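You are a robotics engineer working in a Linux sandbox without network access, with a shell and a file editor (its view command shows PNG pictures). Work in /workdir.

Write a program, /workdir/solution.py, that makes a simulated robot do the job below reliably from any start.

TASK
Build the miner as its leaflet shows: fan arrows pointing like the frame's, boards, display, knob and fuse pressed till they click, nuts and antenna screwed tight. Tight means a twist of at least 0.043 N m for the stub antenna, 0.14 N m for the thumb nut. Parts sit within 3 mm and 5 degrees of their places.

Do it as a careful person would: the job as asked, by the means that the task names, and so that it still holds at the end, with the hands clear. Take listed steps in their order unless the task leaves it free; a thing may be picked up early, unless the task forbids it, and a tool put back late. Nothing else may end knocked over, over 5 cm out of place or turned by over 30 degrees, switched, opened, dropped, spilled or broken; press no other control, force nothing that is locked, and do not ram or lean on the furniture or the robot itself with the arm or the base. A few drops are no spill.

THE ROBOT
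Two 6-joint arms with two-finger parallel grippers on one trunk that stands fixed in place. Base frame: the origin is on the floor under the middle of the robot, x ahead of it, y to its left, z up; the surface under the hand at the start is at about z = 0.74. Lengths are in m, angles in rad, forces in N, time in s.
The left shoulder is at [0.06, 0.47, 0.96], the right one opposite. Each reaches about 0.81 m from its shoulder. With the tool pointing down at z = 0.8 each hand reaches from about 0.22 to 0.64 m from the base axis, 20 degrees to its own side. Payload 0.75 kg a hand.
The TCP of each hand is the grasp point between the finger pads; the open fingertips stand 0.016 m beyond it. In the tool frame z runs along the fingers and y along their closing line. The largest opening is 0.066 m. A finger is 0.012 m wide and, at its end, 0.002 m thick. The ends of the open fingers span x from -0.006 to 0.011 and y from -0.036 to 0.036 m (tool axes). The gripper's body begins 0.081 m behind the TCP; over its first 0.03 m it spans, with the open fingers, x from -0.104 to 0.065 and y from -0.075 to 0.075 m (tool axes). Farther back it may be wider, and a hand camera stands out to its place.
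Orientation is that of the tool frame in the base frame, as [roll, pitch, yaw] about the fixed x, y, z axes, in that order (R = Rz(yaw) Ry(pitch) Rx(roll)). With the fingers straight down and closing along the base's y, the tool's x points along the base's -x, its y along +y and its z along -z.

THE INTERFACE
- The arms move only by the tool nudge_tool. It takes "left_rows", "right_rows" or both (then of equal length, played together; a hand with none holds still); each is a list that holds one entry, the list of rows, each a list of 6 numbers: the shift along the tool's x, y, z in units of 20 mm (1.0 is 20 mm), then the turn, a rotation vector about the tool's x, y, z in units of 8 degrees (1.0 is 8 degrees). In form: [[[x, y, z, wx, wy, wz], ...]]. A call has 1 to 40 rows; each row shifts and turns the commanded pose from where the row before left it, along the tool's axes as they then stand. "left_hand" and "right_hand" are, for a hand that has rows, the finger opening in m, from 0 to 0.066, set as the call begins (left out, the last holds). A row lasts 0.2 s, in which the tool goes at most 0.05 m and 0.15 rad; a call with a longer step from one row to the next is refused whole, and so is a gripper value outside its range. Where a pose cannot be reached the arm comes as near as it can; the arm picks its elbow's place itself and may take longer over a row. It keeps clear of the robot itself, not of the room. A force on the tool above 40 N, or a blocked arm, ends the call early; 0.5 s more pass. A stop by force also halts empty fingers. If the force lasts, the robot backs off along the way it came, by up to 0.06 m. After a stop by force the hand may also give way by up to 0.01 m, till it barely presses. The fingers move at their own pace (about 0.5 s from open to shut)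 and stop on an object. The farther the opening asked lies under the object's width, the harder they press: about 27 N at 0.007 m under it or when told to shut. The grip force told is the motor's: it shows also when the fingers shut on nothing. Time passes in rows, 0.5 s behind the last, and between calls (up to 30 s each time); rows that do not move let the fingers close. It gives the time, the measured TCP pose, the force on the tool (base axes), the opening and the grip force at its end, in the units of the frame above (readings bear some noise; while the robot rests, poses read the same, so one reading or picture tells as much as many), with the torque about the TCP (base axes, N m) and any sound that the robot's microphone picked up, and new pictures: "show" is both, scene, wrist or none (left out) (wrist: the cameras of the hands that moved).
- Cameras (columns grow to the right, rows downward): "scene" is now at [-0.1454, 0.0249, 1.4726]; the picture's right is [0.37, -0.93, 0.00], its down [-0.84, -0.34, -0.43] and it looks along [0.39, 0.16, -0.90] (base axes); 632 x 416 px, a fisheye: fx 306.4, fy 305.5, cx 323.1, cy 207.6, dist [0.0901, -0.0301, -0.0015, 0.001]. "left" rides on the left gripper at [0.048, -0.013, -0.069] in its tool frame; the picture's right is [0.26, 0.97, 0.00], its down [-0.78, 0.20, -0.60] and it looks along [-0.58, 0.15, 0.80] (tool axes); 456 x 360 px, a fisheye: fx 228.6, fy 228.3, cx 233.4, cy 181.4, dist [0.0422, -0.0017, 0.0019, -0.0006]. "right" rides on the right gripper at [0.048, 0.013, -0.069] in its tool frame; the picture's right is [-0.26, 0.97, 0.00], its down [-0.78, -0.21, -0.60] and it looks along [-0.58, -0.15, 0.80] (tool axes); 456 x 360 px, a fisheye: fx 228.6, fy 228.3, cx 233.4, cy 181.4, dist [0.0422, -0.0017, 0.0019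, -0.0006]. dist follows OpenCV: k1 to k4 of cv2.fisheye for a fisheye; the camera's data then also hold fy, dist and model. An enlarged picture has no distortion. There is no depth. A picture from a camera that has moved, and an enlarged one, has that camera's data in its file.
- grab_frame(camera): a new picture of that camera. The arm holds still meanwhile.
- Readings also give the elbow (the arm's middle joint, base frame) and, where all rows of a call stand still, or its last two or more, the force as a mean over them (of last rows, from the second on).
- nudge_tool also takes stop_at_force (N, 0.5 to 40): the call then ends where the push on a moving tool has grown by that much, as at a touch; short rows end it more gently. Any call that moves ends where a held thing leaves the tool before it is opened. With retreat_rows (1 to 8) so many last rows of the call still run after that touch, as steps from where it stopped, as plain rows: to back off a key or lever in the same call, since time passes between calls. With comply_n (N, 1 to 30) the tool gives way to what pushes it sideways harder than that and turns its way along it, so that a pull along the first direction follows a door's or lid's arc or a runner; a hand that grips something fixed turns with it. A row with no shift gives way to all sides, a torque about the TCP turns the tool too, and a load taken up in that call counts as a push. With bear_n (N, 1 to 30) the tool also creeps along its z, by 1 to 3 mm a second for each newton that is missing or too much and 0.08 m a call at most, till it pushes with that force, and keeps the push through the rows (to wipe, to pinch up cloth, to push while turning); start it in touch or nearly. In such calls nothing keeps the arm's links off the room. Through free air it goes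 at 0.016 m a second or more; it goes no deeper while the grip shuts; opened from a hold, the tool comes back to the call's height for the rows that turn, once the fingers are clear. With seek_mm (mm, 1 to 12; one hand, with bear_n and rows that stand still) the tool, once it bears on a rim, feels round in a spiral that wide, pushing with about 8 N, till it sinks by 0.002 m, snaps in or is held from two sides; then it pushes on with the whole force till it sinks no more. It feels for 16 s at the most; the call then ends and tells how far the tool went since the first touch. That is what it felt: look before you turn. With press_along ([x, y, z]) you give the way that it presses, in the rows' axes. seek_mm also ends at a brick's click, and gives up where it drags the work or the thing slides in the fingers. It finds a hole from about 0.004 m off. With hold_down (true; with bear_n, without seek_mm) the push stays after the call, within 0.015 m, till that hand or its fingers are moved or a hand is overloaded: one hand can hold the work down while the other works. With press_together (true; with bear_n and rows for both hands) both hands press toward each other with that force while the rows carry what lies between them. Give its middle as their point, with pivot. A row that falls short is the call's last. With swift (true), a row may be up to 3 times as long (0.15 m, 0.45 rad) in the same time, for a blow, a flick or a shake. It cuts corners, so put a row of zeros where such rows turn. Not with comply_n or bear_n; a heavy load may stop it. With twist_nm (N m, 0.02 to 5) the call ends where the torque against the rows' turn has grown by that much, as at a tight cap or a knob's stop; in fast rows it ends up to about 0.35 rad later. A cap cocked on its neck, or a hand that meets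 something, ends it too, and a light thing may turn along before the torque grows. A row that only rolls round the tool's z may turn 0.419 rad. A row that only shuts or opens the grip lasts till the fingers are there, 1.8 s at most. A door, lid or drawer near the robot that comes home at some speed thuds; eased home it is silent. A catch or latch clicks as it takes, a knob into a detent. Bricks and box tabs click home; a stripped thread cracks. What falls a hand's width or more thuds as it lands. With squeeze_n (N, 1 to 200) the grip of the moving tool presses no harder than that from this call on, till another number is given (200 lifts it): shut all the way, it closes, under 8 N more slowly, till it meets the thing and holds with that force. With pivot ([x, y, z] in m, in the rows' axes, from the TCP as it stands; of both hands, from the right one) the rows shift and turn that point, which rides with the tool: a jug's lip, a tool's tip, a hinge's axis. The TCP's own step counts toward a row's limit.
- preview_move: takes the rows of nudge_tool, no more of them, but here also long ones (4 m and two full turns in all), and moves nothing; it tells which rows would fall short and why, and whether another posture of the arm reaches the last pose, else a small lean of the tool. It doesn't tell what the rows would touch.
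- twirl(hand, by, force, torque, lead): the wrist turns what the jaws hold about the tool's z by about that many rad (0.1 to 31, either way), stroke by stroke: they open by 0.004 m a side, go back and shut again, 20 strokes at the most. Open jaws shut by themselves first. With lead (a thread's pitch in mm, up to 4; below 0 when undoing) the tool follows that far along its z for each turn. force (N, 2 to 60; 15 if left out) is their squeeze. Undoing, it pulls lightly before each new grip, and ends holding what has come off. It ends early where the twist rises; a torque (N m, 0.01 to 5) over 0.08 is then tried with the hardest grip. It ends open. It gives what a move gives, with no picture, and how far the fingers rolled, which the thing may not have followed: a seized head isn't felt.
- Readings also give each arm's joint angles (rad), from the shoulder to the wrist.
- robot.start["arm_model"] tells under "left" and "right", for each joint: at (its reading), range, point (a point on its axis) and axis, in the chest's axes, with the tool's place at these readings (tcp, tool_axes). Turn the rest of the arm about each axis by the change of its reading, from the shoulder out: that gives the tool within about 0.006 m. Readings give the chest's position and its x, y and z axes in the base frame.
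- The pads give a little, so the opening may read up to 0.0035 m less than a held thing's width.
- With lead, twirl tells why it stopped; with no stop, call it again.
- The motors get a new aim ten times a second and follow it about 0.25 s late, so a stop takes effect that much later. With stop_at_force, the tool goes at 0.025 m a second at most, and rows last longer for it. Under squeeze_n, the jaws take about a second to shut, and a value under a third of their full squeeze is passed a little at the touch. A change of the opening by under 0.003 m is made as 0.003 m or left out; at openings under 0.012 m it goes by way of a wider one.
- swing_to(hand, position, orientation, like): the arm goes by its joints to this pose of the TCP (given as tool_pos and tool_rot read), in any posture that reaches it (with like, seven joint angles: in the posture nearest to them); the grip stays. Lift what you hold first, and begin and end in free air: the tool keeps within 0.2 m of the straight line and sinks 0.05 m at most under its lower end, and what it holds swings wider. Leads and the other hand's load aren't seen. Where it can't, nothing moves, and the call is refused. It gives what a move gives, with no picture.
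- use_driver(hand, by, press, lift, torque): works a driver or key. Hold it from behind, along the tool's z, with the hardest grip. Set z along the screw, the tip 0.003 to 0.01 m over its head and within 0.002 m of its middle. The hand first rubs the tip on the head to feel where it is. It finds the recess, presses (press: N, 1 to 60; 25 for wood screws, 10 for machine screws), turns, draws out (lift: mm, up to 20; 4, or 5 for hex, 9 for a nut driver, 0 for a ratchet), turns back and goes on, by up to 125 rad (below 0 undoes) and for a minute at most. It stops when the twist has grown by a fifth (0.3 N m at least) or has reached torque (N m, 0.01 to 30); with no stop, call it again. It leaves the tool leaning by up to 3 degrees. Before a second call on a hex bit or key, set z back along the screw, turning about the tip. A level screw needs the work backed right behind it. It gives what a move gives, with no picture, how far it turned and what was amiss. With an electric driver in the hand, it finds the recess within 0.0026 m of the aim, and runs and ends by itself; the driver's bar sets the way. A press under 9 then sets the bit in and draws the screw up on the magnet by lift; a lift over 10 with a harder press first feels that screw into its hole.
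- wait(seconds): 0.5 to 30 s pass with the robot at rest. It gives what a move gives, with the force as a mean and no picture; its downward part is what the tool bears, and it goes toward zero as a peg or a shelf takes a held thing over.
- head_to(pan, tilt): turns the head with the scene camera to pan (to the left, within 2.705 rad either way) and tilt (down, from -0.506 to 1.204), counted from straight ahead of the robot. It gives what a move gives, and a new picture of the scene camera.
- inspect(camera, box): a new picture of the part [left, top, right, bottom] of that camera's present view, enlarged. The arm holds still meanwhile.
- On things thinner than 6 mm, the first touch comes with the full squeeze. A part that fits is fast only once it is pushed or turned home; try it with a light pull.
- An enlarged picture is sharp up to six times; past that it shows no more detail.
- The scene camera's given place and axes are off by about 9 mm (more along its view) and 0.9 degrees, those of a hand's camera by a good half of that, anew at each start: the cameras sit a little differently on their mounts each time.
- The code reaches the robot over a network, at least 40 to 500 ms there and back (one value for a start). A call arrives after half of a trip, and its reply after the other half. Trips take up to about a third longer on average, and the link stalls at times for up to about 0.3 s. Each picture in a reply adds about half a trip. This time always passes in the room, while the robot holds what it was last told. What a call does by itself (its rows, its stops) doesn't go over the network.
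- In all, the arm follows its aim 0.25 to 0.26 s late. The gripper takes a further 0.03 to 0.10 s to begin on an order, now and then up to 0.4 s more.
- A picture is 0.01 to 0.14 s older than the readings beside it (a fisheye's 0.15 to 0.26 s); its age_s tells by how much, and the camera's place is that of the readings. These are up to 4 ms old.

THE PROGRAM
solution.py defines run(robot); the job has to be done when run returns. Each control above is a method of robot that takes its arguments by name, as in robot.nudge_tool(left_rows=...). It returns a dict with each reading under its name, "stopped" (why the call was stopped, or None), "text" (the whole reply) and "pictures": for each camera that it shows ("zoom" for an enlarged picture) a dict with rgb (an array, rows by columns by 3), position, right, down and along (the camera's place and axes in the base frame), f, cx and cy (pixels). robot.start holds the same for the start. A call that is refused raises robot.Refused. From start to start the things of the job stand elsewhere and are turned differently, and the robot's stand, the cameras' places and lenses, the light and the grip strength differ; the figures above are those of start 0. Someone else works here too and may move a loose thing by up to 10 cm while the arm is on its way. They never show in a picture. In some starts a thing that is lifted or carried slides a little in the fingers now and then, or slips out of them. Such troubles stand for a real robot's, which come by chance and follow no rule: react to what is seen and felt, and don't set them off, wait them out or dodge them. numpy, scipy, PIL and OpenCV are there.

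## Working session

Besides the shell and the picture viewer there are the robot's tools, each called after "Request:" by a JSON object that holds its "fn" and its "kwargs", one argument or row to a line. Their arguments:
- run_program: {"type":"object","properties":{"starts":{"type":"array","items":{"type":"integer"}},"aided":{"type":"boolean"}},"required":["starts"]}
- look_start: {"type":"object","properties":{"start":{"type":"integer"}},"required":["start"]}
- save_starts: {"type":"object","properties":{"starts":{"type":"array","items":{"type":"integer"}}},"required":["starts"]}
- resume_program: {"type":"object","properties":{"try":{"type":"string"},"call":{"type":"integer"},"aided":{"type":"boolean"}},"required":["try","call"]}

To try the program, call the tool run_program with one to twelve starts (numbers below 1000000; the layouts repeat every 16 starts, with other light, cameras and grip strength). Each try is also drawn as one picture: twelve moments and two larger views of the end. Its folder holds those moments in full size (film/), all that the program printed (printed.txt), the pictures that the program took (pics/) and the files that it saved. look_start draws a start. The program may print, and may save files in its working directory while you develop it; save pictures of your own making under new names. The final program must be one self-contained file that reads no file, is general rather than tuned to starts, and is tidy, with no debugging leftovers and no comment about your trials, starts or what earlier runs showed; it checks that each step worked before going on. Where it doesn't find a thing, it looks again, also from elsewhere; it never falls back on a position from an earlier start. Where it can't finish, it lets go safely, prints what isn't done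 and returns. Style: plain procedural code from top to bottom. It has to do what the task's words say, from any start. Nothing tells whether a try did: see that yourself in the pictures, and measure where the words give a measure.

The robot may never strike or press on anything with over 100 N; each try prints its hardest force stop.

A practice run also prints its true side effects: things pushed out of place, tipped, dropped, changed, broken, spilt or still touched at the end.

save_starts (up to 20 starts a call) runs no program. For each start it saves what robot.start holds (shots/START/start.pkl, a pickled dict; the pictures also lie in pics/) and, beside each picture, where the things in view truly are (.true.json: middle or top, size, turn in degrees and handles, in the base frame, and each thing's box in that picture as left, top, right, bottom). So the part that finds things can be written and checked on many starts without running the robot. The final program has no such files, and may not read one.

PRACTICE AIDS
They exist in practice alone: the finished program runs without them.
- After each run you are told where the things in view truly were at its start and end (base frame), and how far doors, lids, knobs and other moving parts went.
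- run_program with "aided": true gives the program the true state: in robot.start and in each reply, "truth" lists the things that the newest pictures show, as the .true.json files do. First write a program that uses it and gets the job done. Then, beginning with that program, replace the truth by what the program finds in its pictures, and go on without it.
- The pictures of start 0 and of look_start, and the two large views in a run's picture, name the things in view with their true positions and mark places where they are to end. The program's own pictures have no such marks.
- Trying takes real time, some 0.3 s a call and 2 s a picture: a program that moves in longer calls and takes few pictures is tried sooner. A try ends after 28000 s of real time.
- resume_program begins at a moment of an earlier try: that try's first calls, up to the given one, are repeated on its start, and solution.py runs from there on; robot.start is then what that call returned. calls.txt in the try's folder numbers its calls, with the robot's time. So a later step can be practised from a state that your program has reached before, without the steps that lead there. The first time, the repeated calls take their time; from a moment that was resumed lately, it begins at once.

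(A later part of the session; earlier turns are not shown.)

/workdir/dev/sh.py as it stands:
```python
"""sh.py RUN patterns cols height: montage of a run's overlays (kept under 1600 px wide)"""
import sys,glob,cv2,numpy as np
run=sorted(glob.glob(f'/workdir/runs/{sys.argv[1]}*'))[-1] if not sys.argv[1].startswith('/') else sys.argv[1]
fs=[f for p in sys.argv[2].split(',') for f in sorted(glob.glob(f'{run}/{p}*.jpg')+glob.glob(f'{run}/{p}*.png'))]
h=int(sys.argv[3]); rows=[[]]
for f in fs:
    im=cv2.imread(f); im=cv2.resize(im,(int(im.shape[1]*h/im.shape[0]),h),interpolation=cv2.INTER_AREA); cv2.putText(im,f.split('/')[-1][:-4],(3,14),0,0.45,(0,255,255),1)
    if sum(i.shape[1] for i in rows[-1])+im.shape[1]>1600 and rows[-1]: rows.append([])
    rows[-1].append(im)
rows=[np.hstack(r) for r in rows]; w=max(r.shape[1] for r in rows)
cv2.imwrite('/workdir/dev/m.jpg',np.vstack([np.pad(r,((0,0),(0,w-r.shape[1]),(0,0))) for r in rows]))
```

View /workdir/dev/m.jpg

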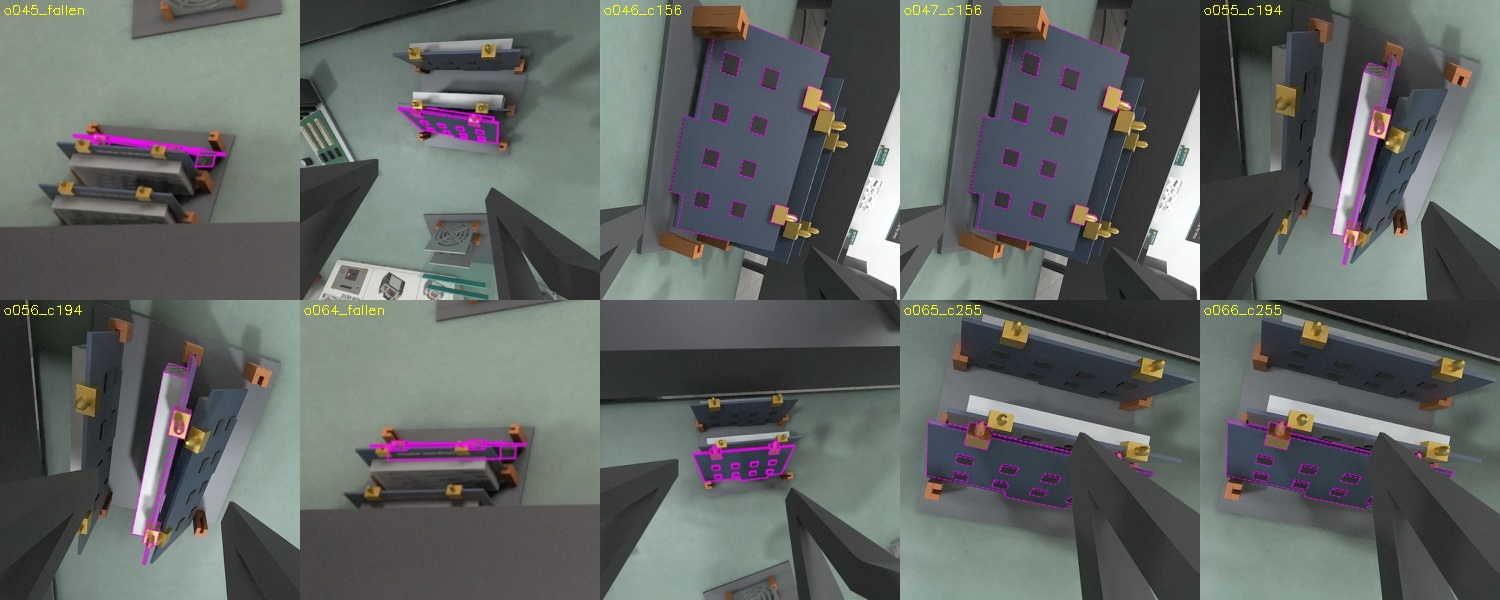

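```bash
cd /workdir; cp -r src /tmp/src_105; cat dev/hooks.py | sed -n 1,200p; cat dev/env.py; ls dev; ls runs/104_start22/f*.pkl runs/104_start26/f*.pkl; python3 dev/sh.py 104_start26 'o043*,o044*,o045*,o046*,o047*' 330
```

```text
# ======== development aids (not part of the final program)
import pickle, time, os, sys
np.set_printoptions(precision=2, suppress=True, linewidth=220)
LOG = open('log.txt', 'w', buffering=1); T_REAL = time.time(); NPIC = [0]
def log(*a): print(f'[{time.time()-T_REAL:4.0f}]', *a, file=LOG)
def mmdeg(s): return np.r_[s[:3] / MM, s[3:] / DEG].round(2)
def called(job, control, arguments, reply):
    job.calls = getattr(job, 'calls', 0) + 1; job.reply = reply
    extra = [l for l in reply['text'].split('\n') if l and not l.startswith(("stops so far", "clock", 'left_', 'right_', 'chest', 'head', 'left joints', 'right joints'))]
    if 'left the' in (reply['stopped'] or ''): log('  HAND at', [(a.name, tool(a)[:3, 3].round(3), round(a.opening, 1), a.held and a.held.name, a.held and a.held.T[:3, 3].round(3)) for a in job.arms if a.name in reply['stopped']])
    if (reply['stopped'] or extra) and control not in ('inspect', 'head_to'): log('  call', job.calls, control, reply['stopped'], ' | '.join(e for e in extra if e[-25:] not in (reply['stopped'] or ''))[:300])
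def checkpoint(job, name):
    d = {k: v for k, v in vars(job).items() if k not in ('robot', 'reply')}
    pickle.dump(d, open(f'cp_{name}.pkl', 'wb')); log('checkpoint', name, 'call', job.calls)
def restore(robot, path):
    job = Record(**pickle.load(open(path, 'rb'))); job.robot = robot; take_readings(job, robot.start); return job
def gam(im, g=0.65): return (255 * (im / 255.) ** g).astype(np.uint8)
def overlay(shot, items, k=2, others=()):
    im = cv2.resize(gam(shot.rgb), None, fx=k, fy=k, interpolation=cv2.INTER_CUBIC)
    for n, (m, T) in enumerate(items):
        e = edge_samples(m, T, shot, [x for j, x in enumerate(items) if j != n] + list(others), 700)
        for u, v in (e.uv + 0.5) * k - 0.5: cv2.circle(im, (int(round(u * 16)), int(round(v * 16))), 9, [(255, 0, 255), (0, 255, 255), (255, 0, 0), (0, 80, 255)][n % 4], -1, cv2.LINE_AA, 4)
    return im
def show(name, shot, items=(), others=()):
    if shot is None: return
    NPIC[0] += 1; cv2.imwrite(f'o{NPIC[0]:03d}_{name}.jpg', overlay(shot, items, 1.5, others)[..., ::-1])
def keep(name, shot, **kw):
    if shot is None: return
    NPIC[0] += 1
    pickle.dump(dict(picture=dict(rgb=shot.rgb, f=shot.f, cx=shot.centre[0], cy=shot.centre[1]), T=shot.T, eye=shot.eye.name, **kw), open(f's{NPIC[0]:03d}_{name}.pkl', 'wb'))
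TRACE=[]
def trace(job, arm, *a):
    TRACE.append((arm.name, arm.q.copy(), arm.aim.copy(), *a))
def dump_trace(): pickle.dump(TRACE, open('trace.pkl','wb'))
def true_things(job, layout=0):
    tr=pickle.load(open('/workdir/dev/truth.pkl','rb'))[layout]
    out=[(t['name'],pose((*t['centre'][:2],t['foot_top_z'][0]),rz(t['yaw']*DEG))) for t in tr]
    A=landmark(job,0)@inv(out[0][1])
    return [(n,A@T) for n,T in out]
def log_locate(job, shots, items, terms, around):
    if shots and shots[0].size[0] > 1000: return
    for j, it in enumerate(items):
        log('    locate', j, mmdeg(it.step), ' '.join(f'{s.eye.name[0]}:{t.found.score:.2f}/{t.found.count}/w{t.weight:.1f}' for s, t in zip(shots, terms[j::len(items)])))
    ims=[]
    for k, s in enumerate(shots):
        ims.append(overlay(s, [(t.item.model, t.found.T) for t in terms[k*len(items):(k+1)*len(items)]], 632 / s.size[0], list(around) + hands(job)))
    NPIC[0] += 1; cv2.imwrite(f'o{NPIC[0]:03d}_c{job.calls}.jpg', np.hstack(ims)[..., ::-1])
    pickle.dump(dict(shots=[dict(picture=dict(rgb=s.rgb, f=s.f, cx=s.centre[0], cy=s.centre[1]), T=s.T, eye=s.eye.name) for s in shots],
        items=[(NAME_OF.get(len(i.model.corners)), i.T, i.step) for i in items], around=[(NAME_OF.get(len(m.corners)), T) for m, T in around], hands=[(a.side, a.opening, tool(a)) for a in job.arms]), open(f's{NPIC[0]:03d}.pkl', 'wb'))
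NAME_OF={len(k.model.corners):k.name for k in KINDS.values()}
def stage(job, name, work=None):
    job.work = work; checkpoint(job, f'{job.calls:04d}_{name}')
def restore(robot, path):
    job = Record(**pickle.load(open(glob.glob('/workdir/runs/'+path)[0], 'rb'))); job.robot = robot; take_readings(job, robot.start)
    job.last_seen = getattr(job, 'last_seen', {}); job.searches = getattr(job, 'searches', 0); job.threads = getattr(job, 'threads', {}); job.wedged = getattr(job, "wedged", None)
    for a in job.arms: a.tries = getattr(a, 'tries', 0)
    for t in job.things:
        if t.name in MOVABLE and not (t.tumbled and hasattr(t.kind, "extra")): t.kind = MOVABLE[t.name]; t.model = t.kind.model
    return job
import glob
def guarded(f):
    def run(robot):
        try: f(robot)
        except Exception:
            import traceback; t = traceback.format_exc().split('\n'); log('ERROR', ' < '.join(l.strip().split(', ',1)[1] for l in t[::-1] if l.startswith('  File')), '::', t[-2]); print(t[-2])
    return run
def log_survey(job, shot):
    log('  survey lacking', [n for n in LOOKS if lacking(job, n)], 'scenery', len(job.scenery), 'strange', len(job.strange), 'blind', len(job.blind))
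    NPIC[0] += 1; im = overlay(shot, known_things(job), 1)
    for m, T in job.scenery:
        for a, b in zip(pixels(shot, apply(T, m.starts)), pixels(shot, apply(T, m.ends))): cv2.line(im, tuple(map(int, a)), tuple(map(int, b)), (255, 255, 0), 2)
    for p in pixels(shot, job.blind): cv2.circle(im, tuple(map(int, p)), 3, (255, 255, 255), -1)
    cv2.imwrite(f'o{NPIC[0]:03d}_survey.jpg', (im[130:880, 200:2200] if shot.size[0] > 1000 else im)[..., ::-1])
    cv2.imwrite(f'p{NPIC[0]:03d}.jpg', shot.rgb[..., ::-1], [cv2.IMWRITE_JPEG_QUALITY, 97]); pickle.dump(dict(f=shot.f, cx=shot.centre[0], cy=shot.centre[1], T=shot.T), open(f'p{NPIC[0]:03d}.pkl', 'wb'))
def log_fallen(job, k, overview, shot, best):
    NPIC[0] += 1; ims = []
    for s in (overview, shot):
        im = overlay(s, [(k.looks, best.T)] if best else [], 1, in_view(job, s))
        if s is overview:
            u, v = pixels(s, apply(best.T, k.model.middle) if best else on_level(shot, shot.size / 2, TABLE)[0]); h = int(50 + k.size * 1.2)
            im = cv2.getRectSubPix(im, (2 * h, 2 * h), (float(u), float(v)))
        ims.append(cv2.resize(im, (500, 500)))
    cv2.imwrite(f'o{NPIC[0]:03d}_fallen.jpg', np.hstack(ims)[..., ::-1])
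    pickle.dump(dict(picture=dict(rgb=shot.rgb, f=shot.f, cx=shot.centre[0], cy=shot.centre[1]), T=shot.T, hands=[(a.side, a.opening, tool(a)) for a in job.arms]), open(f'f{NPIC[0]:03d}.pkl', 'wb'))
import sys,glob,pickle,time,numpy as np,cv2
exec(''.join(l for f in sorted(glob.glob('/workdir/src/*.py')) for l in open(f) if not l.rstrip().endswith('#D')))
np.set_printoptions(precision=2, suppress=True, linewidth=200)
def mmdeg(s): return np.r_[s[:3] / MM, s[3:] / DEG].round(2)
def load(p): return pickle.load(open(glob.glob('/workdir/runs/'+p)[0],'rb'))
def old_panorama(L, F=1500.):
    d=glob.glob(f'/workdir/runs/00[67]_start{L}')[0]; ps=[pickle.load(open(d+f'/t{i}.pkl','rb'))['pictures']['zoom'] for i in range(8)]
    lo=np.min([(-p['cx']*F/p['f'],-p['cy']*F/p['f']) for p in ps],0); hi=np.max([((631-p['cx'])*F/p['f'],(631-p['cy'])*F/p['f']) for p in ps],0)
    size=(hi-lo).astype(int); out=np.zeros((size[1],size[0],3),np.uint8)
    for p in ps:
        s=F/p['f']; M=np.array([[s,0,-p['cx']*s-lo[0]],[0,s,-p['cy']*s-lo[1]]])
        cv2.warpAffine(p['rgb'],M,tuple(map(int,size)),out,cv2.INTER_LINEAR,cv2.BORDER_TRANSPARENT)
    return make_shot(dict(rgb=out,f=F,cx=-lo[0],cy=-lo[1]),camera_pose(ps[0])),ps
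def J(p):
    job=Record(**load(p))
    for t in job.things:
        if t.name in KINDS: t.kind=KINDS[t.name]; t.model=t.kind.model
    for a in job.arms: a.tries=getattr(a,'tries',0)
    job.wedged=getattr(job,"wedged",None); return job
Tdc.pkl
Tsmall.pkl
all.sh
all2.sh
an1.py
an2.py
an3.py
base0.py
cal011.pkl
cal1.py
cal2.py
calset.py
count
crop.py
det.py
draw.py
env.py
errmodel.py
ev.sh
fall.py
fall.sh
fallen.py
fallplan.py
fing1.py
fing2.py
fing3.py
fit_board.py
fit_frame.py
gauge008.pkl
hooks.py
lg.sh
lib.py
lint.py
m.jpg
m1.jpg
m2.jpg
mem.py
mont.py
off.py
par_antenna.pkl
par_board.pkl
par_ctrl.pkl
par_deck.pkl
par_display.pkl
par_fingers.pkl
par_frame.pkl
par_frame2.pkl
par_fuse.pkl
par_guard.pkl
par_holder.pkl
par_knob.pkl
par_nut.pkl
par_panel.pkl
par_rack1.pkl
par_rack2.pkl
pmodels.py
prof.py
r1.py
reach1.py
rect.py
reloc.py
sag.py
sfm.py
sfm008.pkl
sfm009.log
sfm009.pkl
sh.py
sim.py
sub.py
survey.py
t_cal.py
t_drop.py
t_fan.py
t_inj.py
t_inj2.py
t_inj3.py
t_ins.py
t_jam.py
t_jam2.py
t_jam3.py
t_jam4.py
t_jam5.py
t_jam6.py
t_jam7.py
t_jam8.py
t_l0.py
t_map.py
t_pan.py
t_res.py
t_steer.py
t_tq.py
t_views.py
top0.png
top1.png
top10.png
top11.png
top12.png
top13.png
top14.png
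top15.png
top2.png
top3.png
top4.png
top5.png
top6.png
top7.png
top8.png
top9.png
tops0.jpg
tops1.jpg
tops2.jpg
tops3.jpg
truth.pkl
runs/104_start22/f054.pkl
runs/104_start22/f055.pkl
runs/104_start22/f056.pkl
runs/104_start22/f057.pkl
runs/104_start22/f058.pkl
runs/104_start22/f059.pkl
runs/104_start22/f088.pkl
runs/104_start22/f089.pkl
runs/104_start22/f090.pkl
runs/104_start22/f091.pkl
runs/104_start22/f092.pkl
runs/104_start22/f093.pkl
runs/104_start22/f106.pkl
runs/104_start22/f107.pkl
runs/104_start22/f108.pkl
runs/104_start22/f109.pkl
runs/104_start22/f110.pkl
runs/104_start22/f111.pkl
runs/104_start22/f124.pkl
runs/104_start22/f125.pkl
runs/104_start22/f126.pkl
runs/104_start22/f127.pkl
runs/104_start22/f128.pkl
runs/104_start22/f129.pkl
runs/104_start22/f142.pkl
runs/104_start22/f143.pkl
runs/104_start22/f144.pkl
runs/104_start22/f145.pkl
runs/104_start22/f146.pkl
runs/104_start22/f147.pkl
runs/104_start22/f167.pkl
runs/104_start26/f043.pkl
runs/104_start26/f044.pkl
runs/104_start26/f045.pkl
runs/104_start26/f046.pkl
runs/104_start26/f047.pkl
runs/104_start26/f048.pkl
runs/104_start26/f058.pkl
runs/104_start26/f059.pkl
runs/104_start26/f060.pkl
runs/104_start26/f061.pkl
runs/104_start26/f062.pkl
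runs/104_start26/f063.pkl
runs/104_start26/f067.pkl
runs/104_start26/f068.pkl
runs/104_start26/f069.pkl
runs/104_start26/f070.pkl
runs/104_start26/f071.pkl
runs/104_start26/f072.pkl
runs/104_start26/f100.pkl
runs/104_start26/f104.pkl
runs/104_start26/f108.pkl
runs/104_start26/f112.pkl
runs/104_start26/f116.pkl
```

View /workdir/dev/m.jpg

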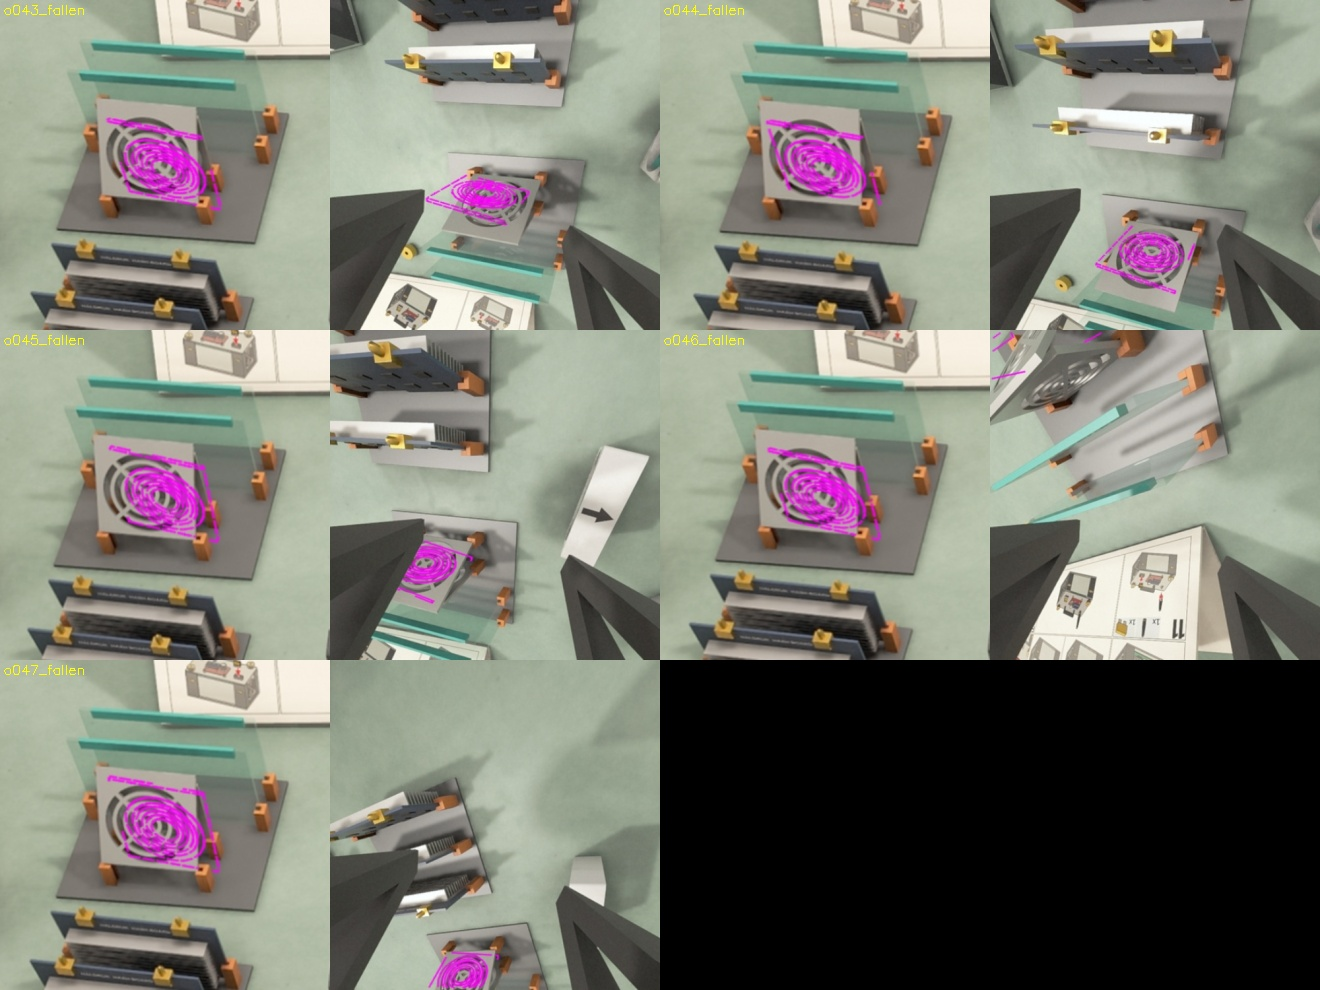

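```bash
cd /workdir; cat src/66_find.py; cat src/40_vision.py
```

```text
# ---------------------------------------------------------------- finding things anywhere in a picture

PALETTE = {"mat": (105, 125, 100), "black": (40, 41, 40), "grey": (85, 88, 80), "white": (190, 190, 172),
           "green": (34, 80, 48), "teal": (35, 85, 71), "blue": (35, 60, 115), "gold": (144, 109, 38),
           "yellow": (226, 192, 24), "orange": (170, 90, 43), "red": (126, 50, 45)}
SHADES = list(PALETTE)
ALIKE = np.eye(len(SHADES))
for pair in (("black", "grey"), ("grey", "white"), ("green", "teal"), ("green", "black"), ("blue", "black"),
             ("gold", "yellow"), ("gold", "orange"), ("gold", "white"), ("red", "white")):
    ALIKE[SHADES.index(pair[0]), SHADES.index(pair[1])] = 0.6 if "grey" in pair or "yellow" in pair else 0.3
ALIKE = np.maximum(ALIKE, ALIKE.T)


def chroma(rgb):
    light = np.log(np.asarray(rgb, np.float32) + 4)
    return light[..., ::2] - light[..., 1:2]


def shades(rgb):
    """The number of the palette's colour that each colour is nearest to."""
    c = chroma(rgb)
    off = np.stack([((c - chroma(colour)) ** 2).sum(-1) for colour in PALETTE.values()], axis=-1)
    off[..., 0] *= 1.6
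    off[..., [1, 3]] = np.inf
    nearest, light = off.argmin(-1), rgb.max(-1)
    neutral = (nearest == 2) | ((nearest == 0) & ((light < 42) | (light > 185)))
    return np.where(neutral, 1 + (light > 58) + (light > 122), nearest).astype(np.uint8)


def brush(shot, mm):
    return np.ones((int(mm / shot.grain) | 1,) * 2, np.uint8)


def sort_colours(shot):
    """Names the colour of each pixel, taking the green mat as the measure for the light, and marks the backdrop."""
    rgb = cv2.GaussianBlur(shot.rgb.astype(np.float32), (0, 0), 0.9)
    uv = np.argwhere(np.ones(shot.size // 6)) * 6
    x, y, _ = on_level(shot, uv, TABLE).T
    table = rgb[tuple(uv[(x > 0.25) & (x < 0.62) & (np.abs(y) < 0.62)].T[::-1])]
    if len(table) > 100:
        greenness = -chroma(table).sum(1)
        rgb *= MAT / np.median(table[greenness >= np.percentile(greenness, 55)], axis=0).clip(10)
    shot.balanced = rgb
    shot.shades = np.vstack([shades(rows) for rows in np.array_split(rgb, 24)])
    shot.grain = grain(shot, on_level(shot, shot.size / 2, TABLE)[0])
    pale = np.isin(shot.shades, [SHADES.index("white"), SHADES.index("red")]).astype(np.uint8)
    cv2.drawContours(pale, cv2.findContours(pale, cv2.RETR_EXTERNAL, cv2.CHAIN_APPROX_SIMPLE)[0], -1, 1, -1)
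    shot.backdrop = cv2.dilate(cv2.erode(pale, brush(shot, 120), borderValue=0), brush(shot, 128)) > 0
    return shot


def cover(shot, scene, wanted=None):
    """A mask of what a scene covers, or of its solids that may show in one of the `wanted` shades."""
    mask = np.zeros(shot.size[::-1], np.uint8)
    for m, T in scene:
        for s in m.solids:
            points = np.vstack([np.linspace(s.starts, s.ends, 12).reshape(-1, 3)] if m is STAND else [s.corners])
            points = apply(T, points)[apply(inv(shot.T) @ T, points)[:, 2] > 0.02]
            if len(points) and (wanted is None or (not s.clear and ALIKE[shades(s.colour), wanted].max() > 0.5)):
                cv2.fillConvexPoly(mask, cv2.convexHull(np.round(np.clip(pixels(shot, points), -2e4, 2e4)).astype(np.int32)), 1)
    return cv2.dilate(mask, brush(shot, 6)) > 0


def pixel_grid(shot, m, T, count, margin=0.0):
    corners = pixels(shot, apply(T, m.outline + margin * MM * np.sign(m.outline - m.middle) * (1, 1, 0)))
    low, high = np.clip(corners.min(0), 0, shot.size - 1), np.clip(corners.max(0), 0, shot.size - 1)
    step = max(1, int(np.sqrt(np.prod(high - low) / count)))
    return np.mgrid[int(low[0]):int(high[0]) + 1:step, int(low[1]):int(high[1]) + 1:step].reshape(2, -1).T


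def likeness(shot, m, T, known):
    """How well the colours fit a thing, how much of it is in sight, and how much of its surroundings is mat."""
    uv = pixel_grid(shot, m, T, 5000, 10)
    _, colour, owner = cast([(m, T), *known], shot, uv.astype(float))
    seen, own = shot.shades[uv[:, 1], uv[:, 0]], owner == 0
    expected = shades(colour[own])
    agree = [ALIKE[s, seen[own][expected == s]].mean() for s in np.unique(expected)]
    weights = np.sqrt([np.sum(expected == s) for s in np.unique(expected)])
    whole = np.sum(cast([(m, T)], shot, uv.astype(float))[2] == 0)
    return (weights @ agree / (weights.sum() + 1e-9), own.sum() / (whole + 1e-9),
            (np.sum(seen[owner < 0] == 0) + 10) / (np.sum(owner < 0) + 10))


def fits_better(shot, m, first, second, known):
    """Whether the second of two poses fits better in those pixels where they would look different."""
    uv = pixel_grid(shot, m, first, 12000)
    (_, a, own_a), (_, b, own_b) = (cast([(m, T), *known], shot, uv.astype(float)) for T in (first, second))
    change = tones(b) - tones(a)
    differ = (norm(change) > 0.15) & (own_a <= 0) & (own_b <= 0)
    if differ.sum() < 4:
        return False
    seen, change = shot.tones[uv[differ, 1], uv[differ, 0]], change[differ]
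    return np.sum((seen - seen.mean(0)) * (change - change.mean(0))) > 0


def seeds(shot, look, known):
    """Pixels about which there is much of a thing's colour that no known thing accounts for."""
    wanted = [SHADES.index(name) for name in look.shades]
    mask = np.isin(shot.shades, wanted) & ~cover(shot, known, wanted) & ~shot.backdrop
    k = max(1, int(look.patch / shot.grain / 8))
    layers = np.dstack([mask, shot.shades == 0]).astype(np.float32)
    small = cv2.resize(layers, None, fx=1 / k, fy=1 / k, interpolation=cv2.INTER_AREA)
    width = look.patch / shot.grain / k
    density = cv2.GaussianBlur(small[..., 0], (0, 0), 0.4 * width)
    mat = cv2.GaussianBlur(small[..., 1], (0, 0), width + 6 / shot.grain / k)
    peaks = np.argwhere((density >= cv2.dilate(density, np.ones((int(width) | 1,) * 2))) & (density > look.least) & (mat > 0.03))
    peaks = peaks[np.argsort(-(np.minimum(density, 3 * look.least) * mat)[tuple(peaks.T)])]
    uv = (peaks[:, ::-1] + 0.5) * k - 0.5
    x, y, _ = on_level(shot, uv, TABLE + look.anchor[2] * MM).T
    return uv[(x > 0.15) & (x < 0.82) & (np.abs(y) < 0.66)][:6 + 2 * look.count]


def looseness(look):
    return spread((8, 8, 1 + look.tipping / 2), (0.5 + look.tipping, 0.5 + look.tipping, 8))


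def slid(shot, look, T, reach, known):
    """The best pose, with its score, that a thing gets by sliding up to `reach` millimetres at its height."""
    small = coarse(shot, T[:3, 3], look.size / 45)
    for score, found in slide(look.model, T, small, int(reach / grain(small, T[:3, 3])) + 2, known):
        ray = found[:3, 3] - shot.T[:3, 3]
        return score, shifted(found, ray * (T[2, 3] - found[2, 3]) / ray[2])
    return 0.0, T


def judged(shot, look, prior, known):
    """The pose near `prior` that fits the picture's edges, with a mark for edges, colours and surroundings."""
    found = Record(T=prior)
    for pixel in (look.size / 45, look.size / 45, look.size / 90, 0.3, 0.3):
        found = snap(look.model, found.T, coarse(shot, prior[:3, 3], pixel), prior, looseness(look), 4, known, count=400)
    ray, sunk = found.T[:3, 3] - shot.T[:3, 3], TABLE - apply(found.T, look.model.corners)[:, 2].min()
    found.T = shifted(found.T, ray * max(sunk, 0) / ray[2])
    found.colours, found.in_sight, found.on_mat = likeness(shot, look.model, found.T, known)
    found.mark = np.sqrt(found.score * found.colours) * min(found.in_sight / 0.3, 0.75 + found.in_sight / 4, found.on_mat / 0.25)
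    return found


def best_pose(shot, look, uv, known):
    """The pose of a thing that best explains the picture about a pixel."""
    place, tries = on_level(shot, uv, TABLE + look.anchor[2] * MM)[0], []
    for rest in look.rests:
        for yaw in np.arange(0, look.sweep, 15) * DEG:
            T = pose((*place[:2], TABLE), rz(yaw)) @ at(*-np.array(look.anchor) * (1, 1, 0)) @ rest
            tries.append((*slid(shot, look, T, look.reach, known), rest))
    small = coarse(shot, place, look.size / 45)
    tries = [(snap(look.model, T, small, T, looseness(look), 6, known, count=300).score, T, rest)
             for _, T, rest in sorted(tries, key=lambda t: -t[0])[:8]]
    found, rest = max(((judged(shot, look, T, known), rest) for _, T, rest in sorted(tries, key=lambda t: -t[0])[:3]),
                      key=lambda t: t[0].mark)
    if look.sweep == 360 and found.mark > 0.35:
        half_turn = inv(rest) @ at(R=rz(np.pi)) @ rest
        turned = judged(shot, look, slid(shot, look, found.T @ half_turn, 10, known)[1], known)
        close = abs(turned.mark - found.mark) < 0.1
        if fits_better(shot, look.model, found.T, turned.T, known) if close else turned.mark > found.mark:
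            return turned
    return found


def search(shot, look, known, count):
    """Up to `count` poses of a sort of thing in a picture whose colours have been sorted."""
    poses = []
    for found in sorted((best_pose(shot, look, uv, known) for uv in seeds(shot, look, known)), key=lambda f: -f.mark):
        if found.mark > 0.3: log('   seen', look.name, mmdeg(gap(pose(), found.T))[:3], round(heading(found.T) / DEG), round(tilt(found.T) / DEG), np.round([found.mark, found.score, found.colours, found.in_sight, found.on_mat], 2))  #D
        inside = distances(apply(found.T, look.model.middle), known + [(look.model, T) for T in poses]) < -1 * MM
        if found.mark > look.enough and len(poses) < count and not inside:
            poses.append(found.T)
    return poses


RACKED = {"board rack": (BOARD_RACK, [("hash board", at(0, y + 0.7, 5, rx(2.8 * DEG))) for y in (-36, 0, 36)]),
          "panel rack": (PANEL_RACK, [("fan guard", at(0, y, 5)) for y in (-42, -14)]
                         + [("side panel", at(0, y, 5)) for y in (14, 42)])}


def filled(name):
    rack, parts = RACKED[name]
    return model(rack.solids + [s for part, T in parts for s in placed(KINDS[part].model, T)])


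def looks_of(name, m, names, patch, least, anchor, reach, sweep=360, rests=None, tipping=0, count=1, enough=0.55):
    """How to find a thing: patches of the shades `names`, `patch` millimetres wide, lie within `reach` of its point `anchor`."""
    rests = rests or (KINDS[name].rests if name in KINDS else (pose(),))
    return Record(name=name, model=m, shades=names.split(), patch=patch, least=least, anchor=anchor, reach=reach, sweep=sweep,
                  rests=rests, tipping=tipping, count=count, enough=enough, size=norm(m.high - m.low) / MM)


LOOKS = {look.name: look for look in (
    looks_of("frame", FRAME, "green", 60, 0.08, (0, 0, 8), 30, enough=0.45),
    looks_of("board rack", filled("board rack"), "gold", 110, 0.008, (0, 0, 66), 40, enough=0.38),
    looks_of("panel rack", filled("panel rack"), "teal", 80, 0.04, (0, 28, 80), 20, enough=0.38),
    looks_of("deck", DECK, "white grey", 90, 0.2, (0, 0, 8), 35, rests=(at(z=6),), tipping=7),
    looks_of("fan", FAN, "white", 45, 0.15, (0, 0, 45), 25, count=2),
    looks_of("control board", CONTROL, "red", 40, 0.15, (0, 0, 5), 14, rests=(at(z=3),), tipping=10),
    looks_of("holder", HOLDER, "orange", 70, 0.3, (0, 0, 4), 25, enough=0.6),
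    looks_of("deck cradle", DECK_CRADLE, "orange", 70, 0.15, (0, 0, 3), 40, 180),
    looks_of("control cradle", CONTROL_CRADLE, "orange", 30, 0.2, (0, 0, 5), 14, 180),
    looks_of("bus bar", BAR, "orange", 30, 0.12, (0, 0, 6), 20, 180, count=2),
    looks_of("display", DISPLAY, "blue", 24, 0.06, (0, 0, 7), 10),
    looks_of("thumb nut", NUT, "gold", 18, 0.15, (0, 0, 9), 9, 1, count=2),
    looks_of("fuse", FUSE, "yellow gold", 14, 0.1, (0, 0, 8), 14, rests=(FUSE_FLAT, at(z=6), at(z=3.5, R=rx(20 * DEG)))),
    looks_of("antenna", ANTENNA, "black grey", 24, 0.15, (0, 0, 28), 22, 1),
    looks_of("knob", KNOB, "black grey white", 14, 0.2, (0, 0, 6), 12, 1, enough=0.62))}


# ---------------------------------------------------------------- fitting models to pictures

CHANNELS = np.array([[0.5, 0.6, 0.4], [2.0, -2.0, 0.0], [0.8, 0.8, -1.6]], np.float32)


def tones(rgb):
    """Brightness and two colour differences, on a scale that also resolves dark things."""
    return np.sqrt(np.asarray(rgb, np.float32) / 255 + 0.004) @ CHANNELS.T


def camera_pose(picture):
    u, _, v = np.linalg.svd(np.array([picture["right"], picture["down"], picture["along"]]).T)
    return pose(picture["position"], u @ v)


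def make_shot(picture, T):
    """An enlarged picture with the pose T of its camera."""
    return Record(rgb=picture["rgb"], tones=tones(cv2.GaussianBlur(picture["rgb"].astype(np.float32), (0, 0), 0.7)),
                  f=picture["f"], centre=np.array([picture["cx"], picture["cy"]]), T=T,
                  size=np.array(picture["rgb"].shape[1::-1]), smaller={})


def reduced(shot, k):
    if k == 1:
        return shot
    w, h = shot.size // k
    small = cv2.resize(shot.tones[:h * k, :w * k], (int(w), int(h)), interpolation=cv2.INTER_AREA)
    return Record(tones=cv2.GaussianBlur(small, (0, 0), 0.6), f=shot.f / k, centre=(shot.centre + 0.5) / k - 0.5,
                  T=shot.T, size=np.array([w, h]))


def pixels(shot, points):
    c = apply(inv(shot.T), points)
    return shot.centre + shot.f * c[..., :2] / np.maximum(c[..., 2:], 0.005)


def rays(shot, uv):
    """Directions through pixels, scaled to one unit of depth."""
    uv = np.atleast_2d(uv)
    return np.c_[(uv - shot.centre) / shot.f, np.ones(len(uv))] @ shot.T[:3, :3].T


def on_level(shot, uv, z):
    d = rays(shot, uv)
    return shot.T[:3, 3] + d * ((z - shot.T[2, 3]) / np.minimum(d[:, 2], -1e-3))[:, None]


def cast(scene, shot, uv):
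    """Depth, expected colour and owner of what the (model, pose) pairs of a scene show at these pixels."""
    depth, owner = np.full(len(uv), np.inf), np.full(len(uv), -1)
    colour = np.tile(np.array(MAT, float), (len(uv), 1))
    world, panes = rays(shot, uv), []
    u, v = uv.T.copy()
    for k, (m, T) in enumerate(scene):
        corners = pixels(shot, apply(T, m.corners))
        low, high = np.minimum.reduceat(corners, m.first), np.maximum.reduceat(corners, m.first)
        near = np.flatnonzero((uv >= low.min(0)).all(1) & (uv <= high.max(0)).all(1))
        if not len(near):
            continue
        inside = ((u[near] >= low[:, :1]) & (u[near] <= high[:, :1]) & (v[near] >= low[:, 1:]) & (v[near] <= high[:, 1:]))
        eye, local = apply(inv(T), shot.T[:3, 3]), world[near] @ T[:3, :3]
        for j in np.flatnonzero(inside.any(1)):
            s, i = m.solids[j], near[inside[j]]
            slope = s.normals @ local[inside[j]].T
            t = (s.offsets - s.normals @ eye)[:, None] / np.where(np.abs(slope) < 1e-9, 1e-9, slope)
            entry = np.where(slope < 0, t, -np.inf)
            t_in = entry.max(0)
            hit = (t_in < np.where(slope >= 0, t, np.inf).min(0)) & (t_in > 0) & (t_in < depth[i])
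            if s.clear:
                panes.append((i[hit], t_in[hit], s.colour))
            elif hit.any():
                upward = s.normals[entry[:, hit].argmax(0)] @ T[2, :3]
                i = i[hit]
                depth[i], owner[i] = t_in[hit], k
                colour[i] = s.colour * (0.5 + 0.5 * np.maximum(upward, 0) ** 3)[:, None]
    for i, t, tint in panes:
        i = i[t < depth[i]]
        colour[i] = 0.8 * colour[i] + 0.2 * tint
    return depth, colour, owner


def edge_samples(m, T, shot, others=(), count=700, veils=()):
    """Points on the edges that the picture should show, with their normals and expected change of tone."""
    eye = apply(inv(T), shot.T[:3, 3]) - m.starts
    front_a, front_b = (m.face_a * eye).sum(1) > 0, (m.face_b * eye).sum(1) > 0
    grazing = m.painted.any(1) & (np.abs((m.painted * unit(eye)).sum(1)) < 0.3)
    edges = np.flatnonzero(((front_a != front_b) | (front_a & m.sharp)) & ~grazing)
    a, b = pixels(shot, apply(T, m.starts[edges])), pixels(shot, apply(T, m.ends[edges]))
    length = np.minimum(norm(b - a), 3 * shot.size[0])
    length *= (np.maximum(a, b) > 0).all(1) & (np.minimum(a, b) < shot.size).all(1)
    spacing = max(2.0, length.sum() / (3 * count))
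    marks = np.arange(0.5, length.sum(), spacing)
    j = np.searchsorted(np.cumsum(length), marks)
    t = 1 - (np.cumsum(length)[j] - marks) / length[j]
    points = m.starts[edges[j]] + t[:, None] * (m.ends - m.starts)[edges[j]]
    uv, normal = pixels(shot, apply(T, points)), unit((b - a)[j])[:, ::-1] * (1, -1)
    z = apply(inv(shot.T) @ T, points)[:, 2]
    keep = np.flatnonzero((uv > 3).all(1) & (uv < shot.size - 4).all(1) & (z > 0.02))
    uv, normal, z = uv[keep], normal[keep], z[keep]
    depth, colour, owner = cast([(m, T), *others, *veils], shot, np.vstack([uv, uv - 1.2 * normal, uv + 1.2 * normal]))
    before, after = tones(colour).reshape(3, -1, 3)[1:]
    change = after - before
    seen = (depth[:len(uv)] > z - 0.25 * MM - z / shot.f) & (norm(change) > 0.03)
    owner = owner.reshape(3, -1)
    seen &= (owner <= len(others)).all(0)
    seen, extent = np.flatnonzero(seen), spacing * z[seen].sum() / shot.f
    seen = seen[np.unique(np.linspace(0, len(seen) - 1, min(count, len(seen))).astype(int))]
    trust, normal = np.minimum(norm(change[seen]) / 0.2, 1.0), normal[seen]
    rarity = (((normal @ normal.T) ** 16) @ trust / (trust.sum() + 1e-9) + 0.02) ** -0.6
    return Record(points=points[keep[seen]], uv=uv[seen], normal=normal, change=unit(change[seen]),
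                  trust=trust * rarity * trust.sum() / (trust @ rarity + 1e-9), extent=extent)


def edge_candidates(e, shot, reach):
    """Where the picture has an edge across each sample: (sample, offset in pixels, strength)."""
    steps = np.arange(-reach - 2, reach + 3)
    profile = 0
    for aside in (-1.2, 0, 1.2):
        p = (e.uv + aside * e.normal[:, ::-1] * (1, -1))[:, None] + steps[:, None] * e.normal[:, None]
        profile = profile + cv2.remap(shot.tones, p.astype(np.float32), None, cv2.INTER_LINEAR,
                                      borderMode=cv2.BORDER_REPLICATE) / 3
    slope = (profile[:, 2:] - profile[:, :-2]) / 2
    along = (slope * e.change[:, None]).sum(2)
    size = np.sqrt((slope ** 2 * (1, 0.5, 0.5)).sum(2))
    left, mid, right = size[:, :-2], size[:, 1:-1], size[:, 2:]
    i, s = np.nonzero((mid > left) & (mid >= right) & (mid > 0.006))
    offset = s - reach + 0.5 * (left - right)[i, s] / (left - 2 * mid + right)[i, s]
    agree = along[i, s + 1] / norm(slope[i, s + 1])
    return i, offset, mid[i, s] ** 2 / (mid[i, s] ** 2 + 0.018 ** 2) * np.clip(0.45 + 0.65 * agree, 0.08, 1)


def edge_slopes(e, T, shot):
    """How far each sample moves along its normal, in pixels, for a step of the pose."""
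    world = apply(T, e.points)
    c = apply(inv(shot.T), world)
    g = np.c_[e.normal, -(e.normal * c[:, :2]).sum(1) / c[:, 2]] * (shot.f / c[:, 2:]) @ shot.T[:3, :3].T
    return np.c_[g, np.cross(world - T[:3, 3], g)]


def snap(m, T, shot, prior, cov, reach, others=(), veils=(), count=600):
    """One round of pulling the model's edges onto the picture's within `reach` pixels."""
    e = edge_samples(m, T, shot, others, count, veils)
    total, trust = len(e.uv), e.trust
    if total < 12:
        return Record(T=T, score=0.0, info=np.zeros((6, 6)), count=total, extent=0.0)
    J, (i, offset, strength) = edge_slopes(e, T, shot), edge_candidates(e, shot, reach)
    firm, drift, step = np.linalg.inv(cov), gap(prior, T), np.zeros(6)
    share = trust * min(1.0, 150 / total)
    for width in np.r_[np.geomspace(reach / 2.2, 0.7, 9), 0.7, 0.7]:
        match = strength * np.exp(-0.5 * ((offset - (J @ step)[i]) / width) ** 2)
        weight = match * strength / (np.bincount(i, match * strength, total)[i] + 0.15)
        info = J.T @ (J * (share * np.bincount(i, weight, total))[:, None]) / (2 * width) ** 2
        pull = J.T @ (share * np.bincount(i, weight * offset, total)) / (2 * width) ** 2
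        step = np.linalg.solve(info + firm, pull - firm @ drift)
    best = np.zeros(total)
    np.maximum.at(best, i, strength * np.exp(-0.5 * (offset - (J @ step)[i]) ** 2))
    return Record(T=moved(T, step), score=best @ trust / trust.sum(), info=info, count=total, extent=e.extent)


def slide(m, T, shot, reach, others=(), veils=(), keep=1):
    """The best poses found by shifting the model's outline across the picture by up to `reach` pixels."""
    e = edge_samples(m, T, shot, others, 260, veils)
    if len(e.uv) < 12:
        return []
    low, high = np.round(e.uv).min(0), np.round(e.uv).max(0)
    grid = np.mgrid[low[1] - reach - 1:high[1] + reach + 2, low[0] - reach - 1:high[0] + reach + 2].astype(np.float32)
    patch = cv2.remap(shot.tones, grid[1], grid[0], cv2.INTER_NEAREST, borderMode=cv2.BORDER_REPLICATE)
    slopes = np.concatenate([cv2.Sobel(patch, cv2.CV_32F, a, 1 - a) / 8 for a in (1, 0)], axis=2)
    windows = np.lib.stride_tricks.sliding_window_view(slopes, (2 * reach + 1,) * 2, (0, 1))
    u, v = (np.round(e.uv) - low + 1).astype(int).T
    wanted = (e.normal[:, :, None] * e.change[:, None]).reshape(-1, 6).astype(np.float32)
    along = np.maximum(np.einsum("ncij,nc->nij", windows[v, u], wanted), 0)
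    score = np.tensordot(e.trust, along / (along + 0.03), 1) / e.trust.sum()
    peaks = np.argwhere(score >= cv2.dilate(score, np.ones((5, 5))))
    peaks = peaks[np.argsort(-score[tuple(peaks.T)])[:keep]]
    depth = apply(inv(shot.T) @ T, e.points)[:, 2].mean()
    return [(score[i, j], shifted(T, shot.T[:3, :2] @ (j - reach, i - reach) * depth / shot.f)) for i, j in peaks]


def grain(shot, point):
    """The size of a pixel at a point, in millimetres."""
    return max(apply(inv(shot.T), point)[2], 0.04) / shot.f / MM


def coarse(shot, point, mm):
    """The picture, reduced till a pixel at the point is about `mm` wide."""
    k = int(np.clip(round(mm / grain(shot, point)), 1, 10))
    if k not in shot.smaller:
        shot.smaller[k] = reduced(shot, k)
    return shot.smaller[k]


def fit(m, prior, cov, shot, slack, others=(), veils=()):
    """The pose of a model that is expected near `prior`, at most about `slack` millimetres off."""
    middle, size = apply(prior, m.middle), norm(m.high - m.low) / MM
    found, pixel = Record(T=prior), min(slack / 5, size / 50)
    if slack > 5 * max(pixel, grain(shot, middle)) or slack > 3:
        small = coarse(shot, middle, min(slack / 12, size / 40))
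        pixel = grain(small, middle)
        starts = [T for _, T in slide(m, prior, small, int(slack / pixel) + 2, others, veils, 2)] or [prior]
        found = max((snap(m, T, small, prior, cov, 6, others, veils, 300) for T in starts), key=lambda f: f.score)
    finest = max(grain(shot, middle), 0.16)
    for pixel in np.geomspace(max(pixel, finest), finest, int(np.log2(max(pixel / finest, 1)) + 1.5)):
        found = snap(m, found.T, coarse(shot, middle, pixel), prior, cov, 5, others, veils, 400)
    return snap(m, found.T, coarse(shot, middle, finest), prior, cov, 3, others, veils)
```

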